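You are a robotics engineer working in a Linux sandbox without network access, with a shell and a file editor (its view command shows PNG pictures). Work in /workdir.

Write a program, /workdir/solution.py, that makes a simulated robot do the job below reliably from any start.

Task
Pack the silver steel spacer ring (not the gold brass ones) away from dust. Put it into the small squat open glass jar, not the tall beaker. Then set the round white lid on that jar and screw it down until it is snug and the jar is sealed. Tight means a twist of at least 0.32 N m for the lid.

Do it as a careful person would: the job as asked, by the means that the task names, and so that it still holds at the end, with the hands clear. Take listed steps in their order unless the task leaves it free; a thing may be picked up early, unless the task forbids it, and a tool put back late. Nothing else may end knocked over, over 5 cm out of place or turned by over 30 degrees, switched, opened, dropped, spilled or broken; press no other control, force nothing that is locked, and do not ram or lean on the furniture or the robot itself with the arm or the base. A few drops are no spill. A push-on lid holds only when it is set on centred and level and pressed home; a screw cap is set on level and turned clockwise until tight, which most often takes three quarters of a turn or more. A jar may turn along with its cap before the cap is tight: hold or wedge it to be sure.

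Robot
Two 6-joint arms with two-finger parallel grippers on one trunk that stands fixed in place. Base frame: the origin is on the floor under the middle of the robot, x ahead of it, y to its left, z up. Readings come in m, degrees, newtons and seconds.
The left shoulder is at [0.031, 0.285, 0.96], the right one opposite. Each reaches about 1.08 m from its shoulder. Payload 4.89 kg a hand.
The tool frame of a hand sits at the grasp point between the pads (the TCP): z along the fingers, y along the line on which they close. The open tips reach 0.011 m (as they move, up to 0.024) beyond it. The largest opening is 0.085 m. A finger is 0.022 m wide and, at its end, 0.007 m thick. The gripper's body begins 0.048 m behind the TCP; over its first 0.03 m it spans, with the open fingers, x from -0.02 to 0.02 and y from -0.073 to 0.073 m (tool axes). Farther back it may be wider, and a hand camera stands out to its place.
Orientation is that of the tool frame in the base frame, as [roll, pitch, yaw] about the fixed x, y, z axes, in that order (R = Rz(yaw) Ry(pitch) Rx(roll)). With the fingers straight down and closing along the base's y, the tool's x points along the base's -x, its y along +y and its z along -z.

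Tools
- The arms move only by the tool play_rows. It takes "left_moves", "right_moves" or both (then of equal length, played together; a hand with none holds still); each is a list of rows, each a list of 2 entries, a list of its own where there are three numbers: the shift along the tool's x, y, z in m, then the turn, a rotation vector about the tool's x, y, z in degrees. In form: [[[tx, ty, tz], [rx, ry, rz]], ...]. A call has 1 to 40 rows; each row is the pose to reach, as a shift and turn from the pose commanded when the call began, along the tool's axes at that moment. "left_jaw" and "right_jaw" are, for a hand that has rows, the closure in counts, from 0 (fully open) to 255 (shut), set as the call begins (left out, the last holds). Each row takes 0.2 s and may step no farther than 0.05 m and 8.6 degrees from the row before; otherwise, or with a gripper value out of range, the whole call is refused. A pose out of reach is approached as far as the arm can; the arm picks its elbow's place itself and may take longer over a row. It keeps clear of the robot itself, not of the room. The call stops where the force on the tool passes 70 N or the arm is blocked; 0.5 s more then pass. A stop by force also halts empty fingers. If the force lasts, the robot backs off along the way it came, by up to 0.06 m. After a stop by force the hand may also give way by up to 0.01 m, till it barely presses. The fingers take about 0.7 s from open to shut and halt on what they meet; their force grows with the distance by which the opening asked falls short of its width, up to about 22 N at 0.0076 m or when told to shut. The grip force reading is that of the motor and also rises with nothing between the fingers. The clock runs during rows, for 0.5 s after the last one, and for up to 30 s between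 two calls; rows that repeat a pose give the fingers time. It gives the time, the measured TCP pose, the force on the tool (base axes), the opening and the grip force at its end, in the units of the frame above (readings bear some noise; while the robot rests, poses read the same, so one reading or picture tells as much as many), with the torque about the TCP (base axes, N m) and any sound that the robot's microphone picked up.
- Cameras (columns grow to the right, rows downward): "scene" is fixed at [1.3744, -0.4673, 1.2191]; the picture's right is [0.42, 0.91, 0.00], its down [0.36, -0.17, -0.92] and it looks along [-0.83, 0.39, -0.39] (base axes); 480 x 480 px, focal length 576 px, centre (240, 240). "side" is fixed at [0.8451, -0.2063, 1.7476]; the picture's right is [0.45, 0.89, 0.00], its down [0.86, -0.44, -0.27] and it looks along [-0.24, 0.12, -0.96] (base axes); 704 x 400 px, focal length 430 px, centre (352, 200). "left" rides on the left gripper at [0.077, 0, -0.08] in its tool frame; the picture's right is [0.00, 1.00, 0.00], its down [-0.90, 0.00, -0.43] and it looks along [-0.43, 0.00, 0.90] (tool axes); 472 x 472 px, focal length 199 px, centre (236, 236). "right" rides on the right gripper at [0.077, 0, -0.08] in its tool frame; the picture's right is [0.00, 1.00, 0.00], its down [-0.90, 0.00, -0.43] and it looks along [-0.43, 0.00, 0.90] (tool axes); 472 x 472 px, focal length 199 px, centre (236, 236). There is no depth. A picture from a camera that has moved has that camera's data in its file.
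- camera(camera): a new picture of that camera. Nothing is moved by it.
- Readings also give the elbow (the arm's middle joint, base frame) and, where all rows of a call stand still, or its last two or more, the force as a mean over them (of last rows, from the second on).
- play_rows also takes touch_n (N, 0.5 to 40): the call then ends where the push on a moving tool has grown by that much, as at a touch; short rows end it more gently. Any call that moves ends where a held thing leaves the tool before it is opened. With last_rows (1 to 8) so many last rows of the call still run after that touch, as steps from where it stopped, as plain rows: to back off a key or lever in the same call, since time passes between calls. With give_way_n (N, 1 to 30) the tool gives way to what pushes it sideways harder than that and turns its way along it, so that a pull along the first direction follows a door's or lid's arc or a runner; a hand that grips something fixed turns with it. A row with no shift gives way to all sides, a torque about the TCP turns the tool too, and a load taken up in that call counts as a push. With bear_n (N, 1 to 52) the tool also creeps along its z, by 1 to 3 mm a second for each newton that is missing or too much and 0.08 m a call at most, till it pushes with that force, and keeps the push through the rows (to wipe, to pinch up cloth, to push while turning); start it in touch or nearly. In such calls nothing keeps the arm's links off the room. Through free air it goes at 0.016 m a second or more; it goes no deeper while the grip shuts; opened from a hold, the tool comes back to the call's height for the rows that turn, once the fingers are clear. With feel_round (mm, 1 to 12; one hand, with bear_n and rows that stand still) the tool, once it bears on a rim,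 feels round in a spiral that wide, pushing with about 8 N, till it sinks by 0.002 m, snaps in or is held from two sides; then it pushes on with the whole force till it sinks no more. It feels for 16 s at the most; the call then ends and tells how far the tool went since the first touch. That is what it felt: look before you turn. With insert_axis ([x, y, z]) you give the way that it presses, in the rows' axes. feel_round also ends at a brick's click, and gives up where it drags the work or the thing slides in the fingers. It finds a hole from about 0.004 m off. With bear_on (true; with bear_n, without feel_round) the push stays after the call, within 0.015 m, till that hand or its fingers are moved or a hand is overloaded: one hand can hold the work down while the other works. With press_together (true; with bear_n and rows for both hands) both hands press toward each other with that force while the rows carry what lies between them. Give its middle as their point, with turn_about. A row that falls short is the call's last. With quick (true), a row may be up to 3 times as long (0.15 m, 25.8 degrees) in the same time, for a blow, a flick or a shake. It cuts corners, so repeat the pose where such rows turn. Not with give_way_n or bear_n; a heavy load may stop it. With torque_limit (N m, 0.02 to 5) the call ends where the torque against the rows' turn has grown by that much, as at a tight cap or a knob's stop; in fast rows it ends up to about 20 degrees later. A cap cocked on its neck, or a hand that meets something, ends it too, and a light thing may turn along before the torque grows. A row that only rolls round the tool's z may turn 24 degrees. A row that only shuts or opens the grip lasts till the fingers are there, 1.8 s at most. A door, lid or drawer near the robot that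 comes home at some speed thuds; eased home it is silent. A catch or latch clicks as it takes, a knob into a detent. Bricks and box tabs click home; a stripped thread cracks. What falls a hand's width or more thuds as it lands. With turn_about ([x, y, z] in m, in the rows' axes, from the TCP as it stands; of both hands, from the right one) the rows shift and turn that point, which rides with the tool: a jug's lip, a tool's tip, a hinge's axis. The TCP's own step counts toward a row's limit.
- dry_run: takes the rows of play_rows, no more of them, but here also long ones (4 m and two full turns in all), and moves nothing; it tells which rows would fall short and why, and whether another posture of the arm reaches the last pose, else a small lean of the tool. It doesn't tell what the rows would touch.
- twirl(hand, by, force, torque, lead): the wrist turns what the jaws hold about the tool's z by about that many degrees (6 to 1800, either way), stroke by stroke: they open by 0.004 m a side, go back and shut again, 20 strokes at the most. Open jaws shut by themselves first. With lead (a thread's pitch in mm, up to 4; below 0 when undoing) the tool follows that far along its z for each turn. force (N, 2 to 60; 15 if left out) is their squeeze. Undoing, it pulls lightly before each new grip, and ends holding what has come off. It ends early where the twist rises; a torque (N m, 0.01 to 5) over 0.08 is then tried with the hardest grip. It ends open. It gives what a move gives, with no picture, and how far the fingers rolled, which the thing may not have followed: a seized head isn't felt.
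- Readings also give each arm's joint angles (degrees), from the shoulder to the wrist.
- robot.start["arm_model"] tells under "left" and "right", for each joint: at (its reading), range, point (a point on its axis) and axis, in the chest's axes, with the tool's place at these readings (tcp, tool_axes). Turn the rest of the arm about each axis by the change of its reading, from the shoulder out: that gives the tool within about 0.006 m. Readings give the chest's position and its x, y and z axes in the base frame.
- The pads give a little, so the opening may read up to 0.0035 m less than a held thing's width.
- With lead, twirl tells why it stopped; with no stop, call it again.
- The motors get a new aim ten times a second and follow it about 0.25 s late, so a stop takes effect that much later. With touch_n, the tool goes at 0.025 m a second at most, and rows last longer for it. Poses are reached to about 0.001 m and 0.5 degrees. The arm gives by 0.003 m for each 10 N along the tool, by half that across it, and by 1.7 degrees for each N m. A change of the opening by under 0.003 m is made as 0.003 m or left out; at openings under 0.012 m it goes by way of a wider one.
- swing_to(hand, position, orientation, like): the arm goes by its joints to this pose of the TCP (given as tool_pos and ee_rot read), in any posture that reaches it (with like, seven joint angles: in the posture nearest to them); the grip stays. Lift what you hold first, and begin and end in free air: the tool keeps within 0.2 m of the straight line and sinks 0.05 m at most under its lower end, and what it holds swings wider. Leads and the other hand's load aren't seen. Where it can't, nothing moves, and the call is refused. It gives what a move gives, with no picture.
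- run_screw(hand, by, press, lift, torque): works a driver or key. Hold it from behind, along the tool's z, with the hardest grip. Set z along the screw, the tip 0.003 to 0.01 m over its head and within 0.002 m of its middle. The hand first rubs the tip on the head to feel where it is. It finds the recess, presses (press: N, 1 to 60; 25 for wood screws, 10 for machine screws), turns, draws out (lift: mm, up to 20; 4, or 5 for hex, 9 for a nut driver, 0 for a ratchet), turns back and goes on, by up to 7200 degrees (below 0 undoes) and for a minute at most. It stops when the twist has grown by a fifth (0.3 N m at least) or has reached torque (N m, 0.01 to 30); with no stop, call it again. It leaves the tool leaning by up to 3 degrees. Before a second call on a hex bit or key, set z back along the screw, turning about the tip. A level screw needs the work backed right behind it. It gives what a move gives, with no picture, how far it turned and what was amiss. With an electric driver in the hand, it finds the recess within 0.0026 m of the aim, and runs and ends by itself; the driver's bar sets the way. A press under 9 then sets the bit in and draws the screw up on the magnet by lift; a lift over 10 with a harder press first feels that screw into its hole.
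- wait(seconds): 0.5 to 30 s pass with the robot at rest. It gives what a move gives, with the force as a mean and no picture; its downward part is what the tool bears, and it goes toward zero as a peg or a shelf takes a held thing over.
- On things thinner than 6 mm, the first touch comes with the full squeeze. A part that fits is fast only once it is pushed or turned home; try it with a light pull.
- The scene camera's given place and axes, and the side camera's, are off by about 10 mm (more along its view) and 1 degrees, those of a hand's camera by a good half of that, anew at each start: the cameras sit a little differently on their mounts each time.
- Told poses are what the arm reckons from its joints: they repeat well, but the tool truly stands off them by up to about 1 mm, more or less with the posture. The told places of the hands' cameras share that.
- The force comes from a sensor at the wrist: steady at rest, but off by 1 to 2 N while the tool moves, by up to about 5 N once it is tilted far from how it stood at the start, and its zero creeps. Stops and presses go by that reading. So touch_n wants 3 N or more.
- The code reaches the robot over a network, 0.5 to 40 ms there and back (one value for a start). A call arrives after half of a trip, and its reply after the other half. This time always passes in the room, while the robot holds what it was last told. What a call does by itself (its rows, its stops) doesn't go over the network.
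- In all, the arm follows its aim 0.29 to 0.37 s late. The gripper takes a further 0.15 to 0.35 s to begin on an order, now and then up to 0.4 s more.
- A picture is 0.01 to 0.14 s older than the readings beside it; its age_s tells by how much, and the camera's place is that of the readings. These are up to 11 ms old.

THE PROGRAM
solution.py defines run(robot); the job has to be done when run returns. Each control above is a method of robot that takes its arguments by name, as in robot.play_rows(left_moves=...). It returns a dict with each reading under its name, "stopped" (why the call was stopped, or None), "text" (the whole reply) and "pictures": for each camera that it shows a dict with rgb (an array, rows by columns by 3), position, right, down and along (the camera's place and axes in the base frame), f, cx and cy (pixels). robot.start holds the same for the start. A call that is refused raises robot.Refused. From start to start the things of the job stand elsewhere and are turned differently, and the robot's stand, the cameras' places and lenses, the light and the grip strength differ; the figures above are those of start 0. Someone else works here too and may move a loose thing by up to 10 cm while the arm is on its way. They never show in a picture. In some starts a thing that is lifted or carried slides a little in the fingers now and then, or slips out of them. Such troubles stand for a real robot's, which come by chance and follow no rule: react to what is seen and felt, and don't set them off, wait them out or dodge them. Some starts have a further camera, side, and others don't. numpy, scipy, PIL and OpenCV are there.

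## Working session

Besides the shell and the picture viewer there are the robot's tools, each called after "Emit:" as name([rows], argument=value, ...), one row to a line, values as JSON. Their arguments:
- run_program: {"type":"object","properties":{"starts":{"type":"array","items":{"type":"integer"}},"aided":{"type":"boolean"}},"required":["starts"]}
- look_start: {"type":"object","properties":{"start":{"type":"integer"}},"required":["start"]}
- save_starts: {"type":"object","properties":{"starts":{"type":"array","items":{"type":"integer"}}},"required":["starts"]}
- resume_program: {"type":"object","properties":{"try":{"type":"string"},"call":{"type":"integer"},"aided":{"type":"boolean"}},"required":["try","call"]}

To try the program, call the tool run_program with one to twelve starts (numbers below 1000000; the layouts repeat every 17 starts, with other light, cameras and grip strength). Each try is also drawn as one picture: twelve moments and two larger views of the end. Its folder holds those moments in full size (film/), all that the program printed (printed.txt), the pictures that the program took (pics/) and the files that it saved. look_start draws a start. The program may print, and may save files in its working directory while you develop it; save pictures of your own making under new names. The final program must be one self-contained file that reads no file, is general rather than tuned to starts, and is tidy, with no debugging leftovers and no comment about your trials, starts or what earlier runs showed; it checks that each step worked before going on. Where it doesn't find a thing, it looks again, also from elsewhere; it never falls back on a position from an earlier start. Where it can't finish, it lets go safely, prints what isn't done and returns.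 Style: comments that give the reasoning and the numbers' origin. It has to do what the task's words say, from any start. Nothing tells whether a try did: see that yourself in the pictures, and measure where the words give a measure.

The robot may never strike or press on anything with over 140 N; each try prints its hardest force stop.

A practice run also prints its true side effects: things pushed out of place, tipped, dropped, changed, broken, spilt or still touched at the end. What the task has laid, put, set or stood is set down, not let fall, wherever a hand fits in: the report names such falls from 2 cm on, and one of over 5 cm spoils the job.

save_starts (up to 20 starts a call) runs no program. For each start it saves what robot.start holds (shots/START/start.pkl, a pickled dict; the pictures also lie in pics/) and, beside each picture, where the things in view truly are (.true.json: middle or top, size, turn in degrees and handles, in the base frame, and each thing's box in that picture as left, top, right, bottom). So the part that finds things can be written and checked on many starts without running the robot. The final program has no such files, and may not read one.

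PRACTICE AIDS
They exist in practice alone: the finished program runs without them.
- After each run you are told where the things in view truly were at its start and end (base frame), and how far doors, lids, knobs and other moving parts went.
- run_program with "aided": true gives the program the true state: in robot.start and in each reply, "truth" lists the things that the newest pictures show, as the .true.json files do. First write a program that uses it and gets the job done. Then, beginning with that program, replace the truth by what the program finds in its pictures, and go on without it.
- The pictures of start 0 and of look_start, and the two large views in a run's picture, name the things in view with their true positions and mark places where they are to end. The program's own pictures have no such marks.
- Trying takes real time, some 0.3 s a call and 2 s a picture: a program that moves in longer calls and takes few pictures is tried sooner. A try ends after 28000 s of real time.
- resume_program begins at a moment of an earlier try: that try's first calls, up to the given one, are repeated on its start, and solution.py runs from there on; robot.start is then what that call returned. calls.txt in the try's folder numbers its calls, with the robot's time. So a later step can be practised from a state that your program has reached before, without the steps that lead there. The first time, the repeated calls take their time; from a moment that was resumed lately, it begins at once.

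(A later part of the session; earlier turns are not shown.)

```bash
cd /workdir; sed -n 1,430p src/d_job.py
```

```text
# ------------------------------------------------------------------------------ moving, looking

def apart(first, second):
    """The least gap between two sets of spheres."""
    return (cdist(first[:, :3], second[:, :3]) - first[:, 3:] - second[:, 3]).min()


class Workplace:
    """Both arms at the bench: clear ways through the room, and the search for the things."""

    def __init__(self, robot):
        self.robot = robot
        self.arms = Arm(robot, "left"), Arm(robot, "right")
        self.bench = Bench()
        self.wanted = [SPACER, ON_EDGE, LID, UPTURNED, JAR]      # what to watch for in every scan
        self.hints = []                            # (promise, thing, place) not yet seen from close
        self.scanned = []
        self.lost_at = None                        # where the search for a lost thing began
        self.missed_at = None                      # where a last look did not see its thing

    def other(self, arm):
        return self.arms[arm is self.arms[0]]

    def gap(self, arm, pose, opening, flipped=False, load=None, without=None, avoid=None):
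        """The room that the arm has in a pose; -1 if it is out of reach or cuts into the bench."""
        bench, spheres = self.bench, arm.spheres(pose, flipped, opening, load)
        if spheres is None:
            return -1
        # Only the hand that holds the jar may hang below the bench top, and only beyond its edge.
        low = spheres[spheres[:, 2] - spheres[:, 3] < bench.z - 0.002]
        if len(low) and not (flipped and (bench.inland[bench.grid.index(low)] < -low[:, 3] - 0.008).all()):
            return -1
        room = bench.clearance(spheres, without)
        return room if avoid is None else min(room, apart(spheres, avoid))

    def drawn_in(self, arm, pose):
        """The pose, moved toward the arm's base as far as it takes to be in reach (15 cm at most)."""
        for _ in range(30):
            if arm.posture(pose, arm.flipped):
                break
            pose = shifted(pose, -0.005 * direction(arm.bearing(pose)))
        return pose

    def cross(self, arm, target, least):
        """Go to a pose along a straight track, at the height `least` or, where the map asks for
        it, as much higher as leaves 15 mm to spare (less near an end that has less itself).

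        Nothing in the map overhangs, so going straight up or down is as clear as its lower end.
        """
        avoid = self.other(arm).now()

        def room(pose, z):
            pose = self.drawn_in(arm, np.r_[pose[:2], z, pose[3:]])
            return self.gap(arm, pose, arm.opening, arm.flipped, arm.load, avoid=avoid)

        ends = [(end, max(0.003, room(end, end[2]))) for end in (arm.pose, target)]
        track = [arm.pose] + between([arm.pose, np.r_[target[:2], arm.pose[2], target[3:]]], 0.02, 8)
        levels = []
        for pose in track:
            spare = min(0.015, *(own + 0.2 * np.linalg.norm(pose[:2] - end[:2]) - 0.001 for end, own in ends))
            rooms = {}
            for z in self.bench.z + np.arange(least, 0.45, 0.015):
                rooms[z] = room(pose, z)
                if rooms[z] > spare:
                    break
            levels.append(max(rooms, key=rooms.get))
        # Ramps of 45 degrees begin a step early, since the lagging arm cuts corners.
        levels[0], levels[-1] = max(levels[0], arm.pose[2] - 0.02), max(levels[-1], target[2] - 0.02)
        steps = abs(np.subtract.outer(np.arange(len(track)), np.arange(len(track))))
        levels = (levels - 0.02 * np.maximum(steps - 1, 0)).max(1)
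        if min(map(room, track, levels)) < 0.001:
            raise Hitch(f"no clear way for the {arm.name} arm")
        track = [np.r_[pose[:2], z, pose[3:]] for pose, z in zip(track, levels)]
        path = [self.drawn_in(arm, pose) for pose in between([arm.pose, *track, target], 0.03, 8.1)]
        # Someone may have moved the jar under the hand, so the way down to its level is felt.
        felt = []
        while len(path) > 1 and path[-1][2] < min(self.bench.z + 0.09, path[-2][2] - 0.005):
            felt.insert(0, path.pop())
        arm.go(*path)
        if felt:
            arm.go(*felt, step=0.005, touch_n=6)

    def rest_pose(self, arm, avoid):
        """A place to wait: drawn in, above all that is mapped and away from the spheres `avoid`."""
        poses = [np.r_[(arm.base + reach * direction(-arm.side * outward))[:2], self.bench.z + 0.33, 0, 0, 0]
                 for outward in (0, 20, -20, 40) for reach in (0.42, 0.34)]
        return max(poses, key=lambda pose: min(0.06, self.gap(arm, pose, OPEN, avoid=avoid)))

    def fold(self, arm, flipped):
        """Refold the wrist. The hand swings wide, so it is done at the place of rest."""
        rest = self.rest_pose(arm, self.other(arm).now())
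        yaw = arm.bearing(rest)
        level = np.r_[rest[:3] + 0.16 * direction(yaw), yaw + 180, 0, 70]
        self.cross(arm, rest if flipped else level, 0.23)
        arm.swing(level if flipped else rest, flipped)

    def park(self, arm, avoid):
        if arm.flipped:
            self.fold(arm, False)
        rest = self.rest_pose(arm, avoid)
        if np.linalg.norm(arm.pose[:3] - rest[:3]) > 0.01:
            self.cross(arm, rest, 0.23)

    def travel(self, arm, target, flipped=False):
        """Take an arm to a pose anywhere, after the other one has made way.

        An empty hand keeps above the tallest things on the bench, mapped or not. A load goes no
        higher than it has to, which keeps a fall short.
        """
        spheres, other = arm.spheres(target, flipped, arm.opening), self.other(arm)
        if spheres is None:
            raise Hitch(f"out of the {arm.name} arm's reach")
        if not other.load:
            self.park(other, np.r_[spheres, arm.now()])
        if arm.flipped != flipped:
            self.fold(arm, flipped)
        self.cross(arm, target, arm.pose[2] - arm.foot()[2] + LIFT if arm.load else 0.23)

    def snap(self, arm):
        picture = self.robot.camera(camera=arm.name)["pictures"][arm.name]
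        return View(picture, self.bench.mounts[arm.name], arm.opening, arm.load is not None)

    def views_from(self, arm, poses):
        views = []
        for pose in poses:
            arm.go(pose)
            views.append(self.snap(arm))
        return views

    def digest(self, views, centre, reach):
        """Calibrate on a scan, map it, and note what in it looks like a thing of the job."""
        bench = self.bench
        if not bench.calibrate(views):
            return
        bench.chart(views, centre, np.concatenate([arm.now() for arm in self.arms]))
        for thing in self.wanted:
            for score, place in sightings(thing, views, bench.z, centre, reach, 0.0015, bench.plausible):
                if score > 0.6 * thing.sure:
                    self.hints.append((min(score / thing.sure, 1.5), thing, place))

    def survey(self):
        """A first look from where the hands start, which is known to be free, leaning outward."""
        bench = self.bench
        starts = [arm.pose[:3] + 0.04 * UP for arm in self.arms]
        for outward in (0, 45):
            for arm, start in zip(self.arms, starts):
                arm.jaws(OPEN)
                pose = np.r_[start, -arm.side * outward, 0, -25]
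                # Parallel views give distances whatever the camera's mount; two unequal
                # baselines rule out a match with the neighbouring hole.
                views = self.views_from(arm, [shifted(pose, (0, -arm.side * y, 0)) for y in (0.07, 0.05, 0)])
                if bench.z is None:
                    bench.guess_level(views[1], views[::2])
                if bench.z is not None and bench.calibrate(views):
                    views = self.views_from(arm, [spun(pose, angle) for angle in range(-105, 106, 35)])
                    self.digest(views, start + 0.2 * direction(pose[3]), 0.55)
                arm.go(np.r_[start, 0, 0, 0])
            if bench.views:
                return
        raise Stuck("no bench in view")

    def scan(self, place):
        """Look at a place from all round, by rolling the hand about an axis that points at it."""
        self.scanned.append(place)
        self.hints = [hint for hint in self.hints if np.linalg.norm(hint[2] - place) > 0.06]
        arms = [arm for arm in self.arms if arm.load] or sorted(self.arms, key=lambda arm: arm.span(place))
        for arm, height, tilt in ((arm, height, tilt) for arm in arms
                                  for height in (0.23, 0.28, 0.33) for tilt in (0, 10, 20, 30, 40)):
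            yaw = arm.bearing(place)
            eye = np.r_[place, self.bench.z + height] - height * np.tan(np.radians(tilt)) * direction(yaw)
            poses = [spun(np.r_[eye, yaw, 0, -tilt], angle) for angle in range(-140, 141, 35)]
            if all(self.gap(arm, pose, OPEN, load=arm.load) > 0.015 for pose in poses):
                if not arm.load:
                    arm.jaws(OPEN)
                poses = poses[::-1] if arm.pose[3] > yaw else poses
                self.travel(arm, poses[0])
                views = self.views_from(arm, poses)
                self.digest(views, place, 0.42)
                return views
        return None

    def unexplored(self):
        """The unscanned part of the bench that is nearest to the lost or the known things, or None."""
        bench = self.bench
        cells = bench.grid.place(np.argwhere(bench.inland[::5, ::5] > 0.07) * 5)
        cells = cells[cdist(cells, [arm.base[:2] for arm in self.arms]).min(1) < 1.0]
        if self.scanned:
            cells = cells[cdist(cells, self.scanned).min(1) > 0.2]
        known = list(bench.places.values()) or [arm.pose[:2] for arm in self.arms]
        middle = np.mean(known, 0) if self.lost_at is None else self.lost_at
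        return cells[np.linalg.norm(cells - middle, axis=1).argmin()] if len(cells) else None

    def search(self, forms, place):
        """Scan a place, and enter the first of a thing's forms that is clearly seen near it."""
        views, bench = self.scan(place), self.bench
        near = [hint for hint in self.hints if hint[1] in forms and np.linalg.norm(hint[2] - place) <= 0.06]
        self.hints = [hint for hint in self.hints if not any(hint is entry for entry in near)]
        for _, thing, hinted in sorted(near, key=lambda hint: (forms.index(hint[1]), -hint[0])):
            for score, spot in sightings(thing, views, bench.z, hinted, 0.01, 0.00075)[:1]:
                if score > thing.sure:
                    bench.put(thing, spot)
                    self.hints = [hint for hint in self.hints if hint[1] not in forms]
                    return

    def locate(self, thing):
        """The form in which a thing is on the map. If it is not, scan likely places, then new ground."""
        forms, attempt = forms_of(thing), 0
        while not any(form in self.bench.places for form in forms):
            hints = [hint for hint in self.hints if hint[1] in forms]
            promise, _, place = max(hints, key=lambda hint: hint[0], default=(0, None, None))
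            if promise < 0.85 and (place is None or attempt % 2) and self.unexplored() is not None:
                place = self.unexplored()
            attempt += 1
            if place is None or attempt > 14:
                raise Stuck(f"the {thing.name} was not found")
            self.search(forms, place)
        return next(form for form in forms if form in self.bench.places)

    def find(self, thing):
        return self.bench.places[self.locate(thing)]

    def forget(self, thing, place):
        """A thing is not where it was thought to be; the search for it begins at this place."""
        self.bench.places.pop(thing, None)
        self.hints = [hint for hint in self.hints if hint[1] not in forms_of(thing)]
        self.lost_at, self.scanned = np.array(place[:2]), []
        self.hints.append((2.0, thing, self.lost_at))

    def viewpoint(self, arm, pose, thing, flipped):
        """A pose near the given one from which the camera has a clear view of a thing, or None.

        A view is the more exact the nearer and the steeper it is. A hand with a load may look
        from beside the jar, without lifting the load any higher.
        """
        top = np.r_[self.bench.places[thing], self.bench.z + thing.edges[0][1]]
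        # The picture begins 25 degrees outside the tool's axis. The mask's last rows lie 25 and
        # 31 degrees inside it, and its gap reaches to 62.
        limit = 24 if arm.load else 60 if arm.opening == OPEN else 30
        lowest = LIFT - LID_SEAT if arm.load else 0.08 if flipped else 0.035
        avoid, choices = self.other(arm).now() if self.other(arm).load else None, []
        for rise in np.arange(lowest, 0.25, 0.015):
            for back in (0, 0.025, 0.05, 0.075):
                eye = shifted(above(pose, rise), back * direction(pose[3]))
                ray = top - eye[:3] - axes(eye) @ CAMERA
                length, (aside, _, ahead) = np.linalg.norm(ray), axes(eye).T @ ray
                middle, half = np.degrees([np.arctan2(-aside, ahead), (thing.radius + 0.003) / length])
                if half - 24 < middle < limit - half:
                    choices.append((length ** 3 / ray[2] ** 2 + back / 2, rise, eye, ray))
        for _, rise, eye, ray in sorted(choices, key=lambda choice: choice[0]):
            cone = np.array([[*(top - part * ray), 0.004 + 0.6 * thing.radius * (1 - part)]
                             for part in np.linspace(0.05, 0.9, 40)])
            room = [self.gap(arm, place, arm.opening, flipped, arm.load, avoid=avoid)
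                    for place in (eye, above(pose, max(rise, 0.02)))]
            if self.bench.clearance(cone, thing) > 0 and room[0] > 0.008 and room[1] > 0:
                return eye
        return None

    def sight(self, arm, pose, thing, flipped=False):
        """Go above a pose, with a last look at the thing there. Returns the pose as that look
        corrects it, or None if the thing has gone. The level hand's look is too flat to correct by,
        and the standing spacer has no edge to go by."""
        place, eye = self.bench.places[thing], self.viewpoint(arm, pose, thing, flipped)
        self.travel(arm, above(pose, 0.08) if eye is None else eye, flipped)
        if eye is not None:
            seen = sightings(thing, [self.snap(arm)], self.bench.z, place, 0.008, 0.0005)
            if not seen or seen[0][0] < 0.65 * thing.sure:
                # If a scan has found it again where a look missed it, the look is at fault.
                if self.missed_at is None or np.linalg.norm(self.missed_at - place) > 0.005:
                    self.missed_at = place
                    self.forget(thing, place)
                    return None
            elif not flipped and thing is not ON_EDGE:
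                self.bench.put(thing, seen[0][1])
                pose = shifted(pose, np.r_[seen[0][1] - place, 0])
            over = above(pose, max(eye[2] - pose[2], 0.02))
            arm.go(np.r_[eye[:2], over[2], eye[3:]], over, step=0.02)
        return pose

    def back_off(self, arm, rise):
        """Leave along the line of approach."""
        arm.go(*(self.drawn_in(arm, above(arm.pose, part)) for part in (0.015, (0.015 + rise) / 2, rise)), step=0.02)

    def is_free(self, spot):
        """Whether all else is at least 6 cm from a place, which leaves room for the fingers."""
        return self.bench.clearance(np.array([[*spot, self.bench.z + 0.01, 0]]), CAPPED) > 0.06

    def free_spots(self, near):
        """Bare places for a thing, 2 cm apart and 4.5 cm from the bench's edge, the nearest first."""
        spots = self.bench.grid.place(np.argwhere(self.bench.inland[::5, ::5] > 0.045) * 5)
        return filter(self.is_free, spots[np.argsort(np.linalg.norm(spots - near[:2], axis=1))[:1500]])


# ----------------------------------------------------------------------------------------- job

class Job(Workplace):
    """The steps of the task, each of which checks its own result."""

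    PLAY = 0.011           # the jaws open this much wider than a thing to go round it
    HOLD_HEIGHT = 0.021    # of the pads that hold the jar; its wall is straight up to 3 cm
    STROKE = 70            # the turn of the lid in one grip; more would bring the hands together

    def __init__(self, robot):
        super().__init__(robot)
        self.lid_fell_by_jar = False
        self.jar_home = None                       # where the jar was first seen, and is to end

    def pinch(self, thing, place, yaw, tilt, height=0.0):
        """The pose for a thing at a place with its foot at a height, pinched at the fingertips.

        A tilted hand holds it near the pads' lower corner, where they reach farthest down.
        """
        pose = np.r_[np.zeros(3), yaw, 0, -tilt]
        frame, tip = axes(pose), fingertip(2 * thing.radius)
        pose[:2] = place - (frame @ (0.008 * np.clip(tilt / 35, -1, 1), 0, tip))[:2]
        pose[2] = self.bench.z + height + thing.grip - (frame @ (0.011 * np.sign(tilt), 0, tip))[2]
        return pose

    def best_pinch(self, arm, thing, place, tilt, height, without, wish=None):
        """The pinch with most room along its line of approach: (room up to 15 mm, pose).

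        Of equals, the yaw nearest to the wish is taken, or else to the middle of the wrist's range.
        """
        best, middle = (-1, None), arm.bearing(place) - 9 * arm.side
        wish = middle if wish is None else wish
        for yaw in sorted(middle + np.arange(-165, 166, 5), key=lambda yaw: abs(wrap(yaw - wish))):
            pose = self.pinch(thing, place, yaw, tilt, height)
            room = 0.015
            for rise in (0, 0.08, 0.015, 0.035, 0.055):
                if room > best[0] + 0.0005:
                    room = min(room, self.gap(arm, above(pose, rise), 2 * thing.radius + self.PLAY, without=without))
            if room > best[0] + 0.0005:
                best = room, pose
        return best

    def plan_carry(self, thing, target, height):
        """The arm and pinch for taking a thing to a place, or None. The hand keeps its tilt on
        the way, so that the thing stays level; 10 degrees of tilt are worth 1.5 mm of room."""
        place, best, plan = self.bench.places[thing], -0.008, None
        for tilt in (0, 10, 20, -10, 30, -20, 40):
            for arm in sorted(self.arms, key=lambda arm: max(arm.span(place), arm.span(target))):
                if 0.015 - 0.00015 * abs(tilt) > best:
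                    room, pose = self.best_pinch(arm, thing, place, tilt, 0, thing)
                    if room > -0.003:
                        room = min(room, self.best_pinch(arm, thing, target, tilt, height, JAR if height else thing)[0])
                    if room > -0.003 and room - 0.00015 * abs(tilt) > best:
                        best, plan = room - 0.00015 * abs(tilt), (arm, pose)
        return plan

    def grasp(self, arm, thing, pose):
        """Pinch a thing on the bench. Beside a flat one the open tips first touch the bench, which
        shows that they stand on either side of it and tells their height."""
        bench, width = self.bench, 2 * thing.radius
        arm.jaws(width + self.PLAY)
        pose = self.sight(arm, pose, thing)
        if pose is None:
            raise Hitch(f"the {thing.name} has been moved")
        place, slack = bench.places[thing], 0.003 if bench.felt else 0.007
        bench.was_bare |= bench.bare & (bench.heights == 0)
        self.forget(thing, place)
        if thing is CAPPED:
            error = None if arm.move(above(pose, 0.015), pose, step=0.005, touch_n=5) else 0
        elif arm.move(above(pose, 0.015), step=0.005, touch_n=5):
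            error = None
        else:
            drop = thing.grip + (fingertip(width) - fingertip(arm.opening)) * -axes(pose)[2, 2]
            error = arm.feel_down(shifted(pose, -drop * UP), slack)
        if error is None or error > slack:
            # Thin, low parts escape the map; the next plan keeps the tips off these two places.
            spheres = arm.spheres(pose, False, arm.opening)
            bench.note_bumps(bench.bumps + [spheres[spheres[:, 2] < bench.z + thing.grip + 0.01, :3]])
            raise Hitch(f"the fingers did not come down beside the {thing.name}")
        bench.note_bumps([])
        arm.go(shifted(pose, error * UP), step=0.004)
        arm.jaws(0)
        if not arm.grips(thing):
            raise Hitch(f"the jaws missed the {thing.name}")
        arm.take_up(thing, np.r_[place, bench.z + error])
        if not bench.felt:
            bench.felt_at(bench.z + error)

    def pick(self, arm, thing, pose):
        self.grasp(arm, thing, pose)
        self.back_off(arm, LIFT)

    def pose_for_load(self, arm, place, height, without):
        """The pose that stands the load level at a height over a place, reached camera first."""
        thing, foot, tilt, _ = arm.load
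        pose = self.best_pinch(arm, thing, place, tilt, height, without, heading(arm.pose[:2] - place))[1]
        if pose is None:
            raise Hitch(f"the {arm.name} hand cannot bring the {thing.name} there")
        return np.r_[np.r_[place, self.bench.z + height] - axes(pose) @ foot, pose[3:]]

    def check_load(self, arm):
        if not arm.has_load():
            raise Hitch(f"the {arm.load.thing.name} slipped out")

    def release(self, arm, rise):
        arm.jaws(OPEN if arm.flipped else 2 * arm.load.thing.radius + self.PLAY)
        arm.load = None
        self.back_off(arm, rise)

    def set_down(self, arm, spot):
        """Stand the load on the bench; the jaws open only once it bears there."""
        thing = arm.load.thing
        pose = self.pose_for_load(arm, spot, 0, None)
        self.travel(arm, shifted(pose, LIFT * UP))
        if arm.feel_down(pose, 0.004) is None:
            arm.feel_down(shifted(pose, -0.012 * UP), 0.006)
        self.check_load(arm)
        self.bench.put(thing, arm.foot()[:2])
        self.release(arm, 0.07)

    def carry(self, thing, spot):
        """Move a thing to another place on the bench; False if no arm can."""
        plan = self.plan_carry(thing, spot, 0)
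        if plan:
            self.pick(plan[0], thing, plan[1])
            self.set_down(plan[0], spot)
        return plan is not None

    def bring_over_jar(self, thing, height):
        """Fetch a thing and hold it 15 mm above the pose that puts its foot at a height on the
        jar's axis. Returns the arm and that pose."""
        plan = self.plan_carry(thing, self.find(JAR), height)
        if plan is None:
            self.bench.note_bumps([])
            self.relay(thing)
            plan = self.plan_carry(thing, self.find(JAR), height)
```

```bash
cd /workdir; sed -n 431,900p src/d_job.py
```

```text
        if plan is None:
            self.forget(thing, self.find(thing))
            raise Hitch(f"no way to take the {thing.name} to the jar")
        arm = plan[0]
        self.pick(arm, thing, plan[1])
        for _ in range(3):
            pose = self.sight(arm, self.pose_for_load(arm, self.find(JAR), height, JAR), JAR)
            self.check_load(arm)
            if pose is not None:
                arm.go(above(pose, 0.015), step=0.005, touch_n=5)
                return arm, pose
        raise Hitch("the jar is not where it was seen")

    def relay(self, thing):
        """No arm reaches both a thing and the jar: set it down where the jar's arm can take it."""
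        place, jar = self.bench.places[thing], self.bench.places[JAR]
        spots = [spot for spot in self.free_spots((place + jar) / 2)
                 if max(arm.span(spot) for arm in self.arms) < 0.95][:40:8]
        any(self.carry(thing, spot) for spot in spots)

    def look_into_jar(self):
        """Scan the jar afresh and tell its filling."""
        if JAR in self.bench.places:
            self.forget(JAR, self.bench.places[JAR])
        return self.bench.filling(self.find(JAR))

    def pack(self):
        """Put the spacer in the jar. The fingers are too wide for its mouth, so they go down to
        the rim, with the spacer already in the neck, and open there."""
        bench, filling = self.bench, self.look_into_jar()
        if self.jar_home is None:
            self.jar_home = bench.places[JAR]
        # A spacer that has slipped out may have fallen in by itself.
        if filling < 100 and np.linalg.norm(self.find(SPACER) - bench.places[JAR]) > JAR.radius:
            spacer = self.locate(SPACER)
            arm, pose = self.bring_over_jar(spacer, JAR.height - spacer.grip)
            # Shut on the spacer's flat faces, the fingers would fit the mouth and feel no rim.
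            error = arm.feel_down(pose, 0.006) if arm.width > 0.02 else 0
            self.check_load(arm)
            if error is None or error > 0.003:
                self.back_off(arm, 0.04)
                raise Hitch("the spacer did not enter the jar's mouth")
            arm.go(shifted(pose, (max(error, 0) + 0.001) * UP), step=0.004)
            self.release(arm, 0.05)
            if self.look_into_jar() < -100:
                self.forget(SPACER, pose)
                raise Hitch("the spacer is not in the jar")
        bench.places.pop(SPACER, None)

    def quarter_turns(self, place, yaw):
        """The poses for turning the lid over at a place, for each of the two quarter turns.

        The hand pitches from 35 degrees, camera down, to -55. The lid's corners swing on a radius
        of 23 mm, so its middle goes up to 28 mm. In between, the lid stands on its edge.
        """
        middle = np.r_[place, self.bench.z + LID.height / 2]
        first, last = self.pinch(LID, place, yaw, 35), self.pinch(LID, place, yaw, -55)
        raised, standing = (0.028 - LID.height / 2) * UP, (LID.radius - LID.height / 2) * UP
        up = [shifted(pitched(first, -angle, middle), raised) for angle in np.linspace(0, 90, 16)]
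        down = [shifted(pitched(last, angle, middle), raised) for angle in np.linspace(90, 0, 16)]
        return ([first, *up, shifted(up[-1], standing - raised)],
                [shifted(down[0], standing - raised), *down, last])

    def turn_over(self):
        """Turn an upturned lid, on the nearest spot that has room for the swinging hand."""
        place = self.bench.places[UPTURNED]
        for spot in chain([place], islice(self.free_spots(place), 0, 600, 5)):
            for arm in sorted(self.arms, key=lambda arm: arm.span(spot)):
                for angle in sorted(range(-150, 151, 15), key=lambda angle: abs(abs(angle) - 90)):
                    first, second = self.quarter_turns(spot, arm.bearing(spot) + angle)
                    poses = [first[-1], above(first[0], 0.08), second[-1], above(second[-1], 0.07), *first[::2]]
                    if (all(self.gap(arm, pose, OPEN, without=UPTURNED) > 0.008 for pose in poses)
                            and (spot is place or self.carry(UPTURNED, spot))):
                        self.grasp(arm, UPTURNED, first[0])
                        shift = arm.pose[:3] - first[0][:3]
                        return self.roll_lid(arm, *([shifted(pose, shift) for pose in way] for way in (first, second)))
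        raise Stuck("no room to turn the lid over")

    def roll_lid(self, arm, first, second):
        """Carry out the quarter turns. The open fingers stay on both sides of the standing lid."""
        for way in first, second:
            if way is second:
                arm.go(*(shifted(pose, way[0][:3] - way[1][:3]) for pose in way[-2:0:-1]))
                arm.jaws(0)
                if not arm.grips(LID):
                    raise Hitch("the lid fell over")
            arm.go(*way[1:-1], step=0.01)
            arm.feel_down(way[-1], 0.003)
            arm.jaws(2 * LID.radius + self.PLAY)
            arm.load = None
        self.back_off(arm, 0.07)

    def lid_lies_seated(self):
        """The lid slipped out beside the jar: feel with shut fingers whether it lies on the mouth.

        True if it fell right onto the thread. Lying there in any other way, it is taken off.
        """
        jar, bench = self.bench.places[JAR], self.bench
        choices = [(*self.best_pinch(arm, LID, jar, tilt, JAR.height, JAR), arm)
                   for tilt in (0, 10, 20, 30) for arm in self.arms]
        _, pose, arm = max(choices, key=lambda choice: round(choice[0], 3))
        if pose is None:
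            return False
        arm.jaws(0)
        self.travel(arm, above(pose, 0.045))
        # Shut tips reach 2 mm farther, so in this pose they would be 1 mm above the jar's rim.
        touched = arm.move(shifted(pose, 0.045 * UP), shifted(pose, -0.006 * UP), step=0.0015, touch_n=4)
        top = arm.pose[2] - pose[2] + JAR.height + 0.001
        self.back_off(arm, 0.04)
        self.lid_fell_by_jar = False
        if not touched or abs(top - CAPPED.height) < 0.002:
            return bool(touched)
        arm.jaws(0.07)
        arm.move(above(pose, 0.015), pose, step=0.004, touch_n=5)
        arm.jaws(0)
        if arm.width > 0.008:
            arm.take_up(LID, np.r_[jar, bench.z + JAR.height - 0.012])     # it may hang that far in
            self.back_off(arm, 0.035)
        raise Hitch("the lid lay askew on the jar")

    def seat(self, arm, pose):
        """Lower the lid until it rests on the thread; False if it stays on the rim, 6 mm higher.

        It has only about a millimetre of play. Rubbed over the rim it would drag the light jar
        along, so it hops over a honeycomb of points, farthest along the pads, where the jaws have
        not centred it.
        """
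        comb = [0.0012 * (i + j / 2) + 0.00104j * j for i in range(-6, 7) for j in range(-3, 4)]
        first = None
        for hop in sorted(comb, key=lambda hop: np.hypot(hop.real, 1.4 * hop.imag))[:40]:
            spot = shifted(pose, abs(hop) * direction(pose[3] + np.angle(hop, deg=True)))
            if first is not None:
                arm.go(shifted(arm.pose, 0.002 * UP), shifted(spot, (first + 0.002) * UP))
            error = arm.feel_down(spot, 0.007)
            self.check_load(arm)
            if error is None:
                return False
            first = error if first is None else first
            if error < max(0.003, first - 0.004):
                return True
        return False

    def cover(self):
        """Set the lid on the jar, and see that it stays there."""
        bench, self.wanted = self.bench, [LID, UPTURNED, JAR]
        if not (self.lid_fell_by_jar and self.lid_lies_seated()):
            if self.locate(LID) is UPTURNED:
                self.turn_over()
                if self.locate(LID) is UPTURNED:
                    raise Hitch("the lid still lies open side up")
            arm, pose = self.bring_over_jar(LID, LID_SEAT)
            if not self.seat(arm, pose):
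                self.back_off(arm, 0.04)
                raise Hitch("the lid did not settle on the jar")
            self.release(arm, 0.06)
        self.wanted = [CAPPED, JAR]
        bench.put(CAPPED, bench.places.pop(JAR))

    def stroke_start(self, top, holder, hold, place):
        """The pose in which the upper hand begins a stroke, or None. Its camera keeps to the far
        side from the holding hand, whose own camera stands up beside the jar."""
        height = self.bench.z + LID_SEAT + LID.grip + fingertip(2 * LID.radius)
        avoid = holder.spheres(hold, True, 2 * JAR.radius)
        for offset in (0, 12, -12):
            middle = top.bearing(place) + wrap(hold[3] + offset - top.bearing(place))
            poses = [np.r_[place, height + rise, middle + part * self.STROKE, 0, 0]
                     for rise in (0, 0.06) for part in (0.5, 0, -0.5)]
            if all(self.gap(top, pose, 2 * LID.radius + self.PLAY, without=CAPPED, avoid=avoid) > 0.002
                   for pose in poses):
                return poses[0]
        return None

    def plan_hands(self, place, tilt):
        """For the jar at a place: the holding arm, its pose and the other hand's, or None.

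        The holding hand has its camera on top and its tips 5 mm beyond the jar's axis. Tilted
        by 70 degrees, its fingers stay below the lid and its body above the bench.
        """
        for top in sorted(self.arms, key=lambda arm: arm.span(place)):
            holder = self.other(top)
            for angle in sorted(range(-70, 71, 10), key=abs):
                hold = np.r_[place, self.bench.z + self.HOLD_HEIGHT, holder.bearing(place) + 180 + angle, 0, tilt]
                hold = shifted(hold, -0.015 * axes(hold)[:, 2])
                if all(self.gap(holder, shifted(hold, rise * UP), OPEN, True, without=CAPPED) > 0.008
                       for rise in (0, 0.04, 0.08)):
                    start = self.stroke_start(top, holder, hold, place)
                    if start is not None:
                        return holder, hold, start
        return None

    def inner_spots(self, jar):
        """Free places at which the jar is 2 cm within the reach of both hands."""
        for spot in self.free_spots(jar):
            spans = sorted(arm.span(spot) for arm in self.arms)
            if spans[0] < 0.9 and spans[1] < 1.0:
                yield spot

    def edge_spots(self):
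        """Free places 2 to 4.5 cm from the bench's edge, within the arms' reach of 1.08 m; the
        nearest and farthest in come first. That part of the edge is scanned beforehand."""
        for scanned in False, True:
            inland = cv2.GaussianBlur(self.bench.inland, (0, 0), 8)        # the edge is straight
            cells = (inland > 0.02) & (inland < 0.045)
            spots = self.bench.grid.place(np.argwhere(cells))
            far = cdist(spots, [arm.base[:2] for arm in self.arms]).max(1)
            order = np.argsort(far - 2 * inland[cells])
            spots = filter(self.is_free, spots[order[far[order] < 1.08]])
            if not scanned:
                self.scan(first_of(spots, "no room at the bench's edge"))
        yield from spots

    def bring_jar_between_hands(self):
        """Plan the two hands' poses; where both cannot reach the jar, first carry it to where they can.

        A level hand reaches 6 cm farther than a tilted one, but fits only at the bench's edge.
        """
        jar = self.find(CAPPED)
        plan = self.plan_hands(jar, 70) or self.plan_hands(jar, 95)
        if plan:
            return plan
        for spots, tilt in (self.inner_spots(jar), 70), (self.edge_spots(), 95):
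            for spot in islice(spots, 1000):
                plan = self.plan_hands(spot, tilt)
                if plan and self.carry(CAPPED, spot):
                    return plan
        raise Hitch("no way to bring both hands to the jar")

    def screw(self, top, start):
        """Turn the lid clockwise, stroke by stroke, until the wrist feels the twist aimed for.

        The hand sinks with the thread. It goes fast while the lid runs freely (0.04 N m), then in
        steps of 4 degrees, about 0.08 N m each, reading the twist at rest after each step.
        """
        zero, turned, seated_at, peak = top.twist, 0.0, None, 0.0
        for _ in range(14):
            top.jaws(0)
            if not top.grips(LID):
                raise Hitch("the upper hand missed the lid")
            while peak < SNUG and top.pose[3] > start[3] - self.STROKE + 2:
                before = top.pose[3]
                angle = min(before - start[3] + self.STROKE, 4 if seated_at is not None else self.STROKE)
                angles = np.linspace(0, angle, int(angle / 6) + 2)[1:]
                rows = [[[0, 0, PITCH * part / 360], [0, 0, part]] for part in np.r_[angles, angle]]
                stopped = top.play(rows, torque_limit=0.12 if seated_at is None else 0.5)
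                turned += before - top.pose[3]
                peak = max(peak, top.twist - zero)
                if seated_at is None and (stopped or peak > 0.12):
                    seated_at = turned
                # Far past the seat with no more twist, the jar or the lid turns in the fingers.
                if seated_at is not None and turned > seated_at + 100:
                    break
            top.jaws(2 * LID.radius + self.PLAY)
            if peak >= SNUG or (seated_at is not None and turned > seated_at + 100):
                break
            top.go(shifted(start, -min(PITCH * turned / 360, 0.003) * UP))
        return turned, peak

    def seal(self):
        """Hold the jar, which would otherwise turn with its lid, and screw the lid down."""
        bench = self.bench
        if self.locate(CAPPED) is JAR:             # the lid has not stayed on
            self.cover()
        holder, hold, start = self.bring_jar_between_hands()
        top = self.other(holder)
        holder.jaws(OPEN)
        hold = self.sight(holder, hold, CAPPED, flipped=True)
        if hold is None:
            raise Hitch("the jar has been moved")
        jar = bench.places[CAPPED]
        blocked = holder.move(hold, step=0.005, touch_n=6)
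        if not blocked:
            holder.jaws(0)
        if blocked or not holder.grips(CAPPED):
            self.forget(CAPPED, jar)
            raise Hitch("the holding hand missed the jar")
        holder.take_up(CAPPED, np.r_[jar, bench.z])
        bench.put(CAPPED, holder.foot()[:2])

        top.jaws(OPEN)
        start = self.sight(top, np.r_[bench.places[CAPPED], start[2:]], CAPPED)
        if start is None:
            raise Hitch("the lid is not seen on the jar")
        top.jaws(2 * LID.radius + self.PLAY)
        top.go(start, step=0.005, touch_n=5)
        turned, peak = self.screw(top, start)
        if peak < 1.15 * TIGHT:
            raise Hitch(f"the lid took only {peak:.2f} N m")
        self.wanted = [CAPPED]
        print(f"The spacer is in the jar; the lid was turned {turned:.0f} degrees, to {peak:.2f} N m.")

    def put_back(self):
        """Return the jar if it has come off its place by more than half the 5 cm allowed."""
        if np.linalg.norm(self.find(CAPPED) - self.jar_home) > 0.025 and not self.carry(CAPPED, self.jar_home):
            self.forget(CAPPED, self.find(CAPPED))
            raise Hitch("no way to take the jar to its place")

    def let_go(self):
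        """Leave both hands empty and lifted; whatever they still carry is set down first."""
        for arm in sorted(self.arms, key=lambda arm: arm.flipped):
            if arm.load and not arm.has_load():
                self.forget(arm.load.thing, arm.foot())
                if arm.load.thing is LID and JAR in self.bench.places:
                    self.lid_fell_by_jar = np.linalg.norm(arm.foot()[:2] - self.bench.places[JAR]) < 0.07
                arm.load = None
            if arm.load and arm.flipped:
                self.park(self.other(arm), arm.now())
                self.release(arm, 0.09)
            elif arm.load:
                thing, _, tilt, _ = arm.load
                spots = (spot for spot in self.free_spots(arm.pose)
                         if self.best_pinch(arm, thing, spot, tilt, 0, None)[0] > 0.01)
                spot = first_of(spots, f"no room to set the {thing.name} down")
                self.set_down(arm, spot)
                self.forget(thing, spot)           # whatever went wrong may have upset it
            else:
                if arm.shut:
                    arm.jaws(OPEN if arm.flipped else min(OPEN, max(arm.width, 0.02) + self.PLAY))
                if arm.pose[2] < self.bench.z + 0.1:
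                    self.back_off(arm, self.bench.z + 0.13 - arm.pose[2])

    def insist(self, step):
        """Do a step; after a hitch, put things in order and begin it again."""
        for attempt in range(12):
            try:
                self.let_go()
                if attempt and JAR in self.bench.places and not self.lid_fell_by_jar:
                    self.forget(JAR, self.bench.places[JAR])       # it may be what was in the way
                return step()
            except (Hitch, self.robot.Refused) as hitch:
                print(f"Once more: {hitch}")
        raise Stuck("twelve attempts failed")

    def withdraw(self):
        """Empty the hands and take them away from the bench."""
        try:
            if self.bench.z is not None:
                self.let_go()
                for arm in self.arms:
                    self.park(arm, self.other(arm).now())
        except Exception as trouble:
            print(f"The hands stay where they are: {trouble}")


def run(robot):
    job = Job(robot)
    steps = [("putting the spacer in the jar", job.pack), ("setting the lid on", job.cover),
             ("screwing the lid tight", job.seal), ("putting the jar back", job.put_back)]
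    try:
        job.survey()
        while steps:
            job.insist(steps[0][1])
            steps.pop(0)
    except Exception as trouble:                   # whatever it was, the hands must still let go
        print(f"Stopped: {trouble}. Not done: {', '.join(name for name, _ in steps)}.")
    job.withdraw()
```

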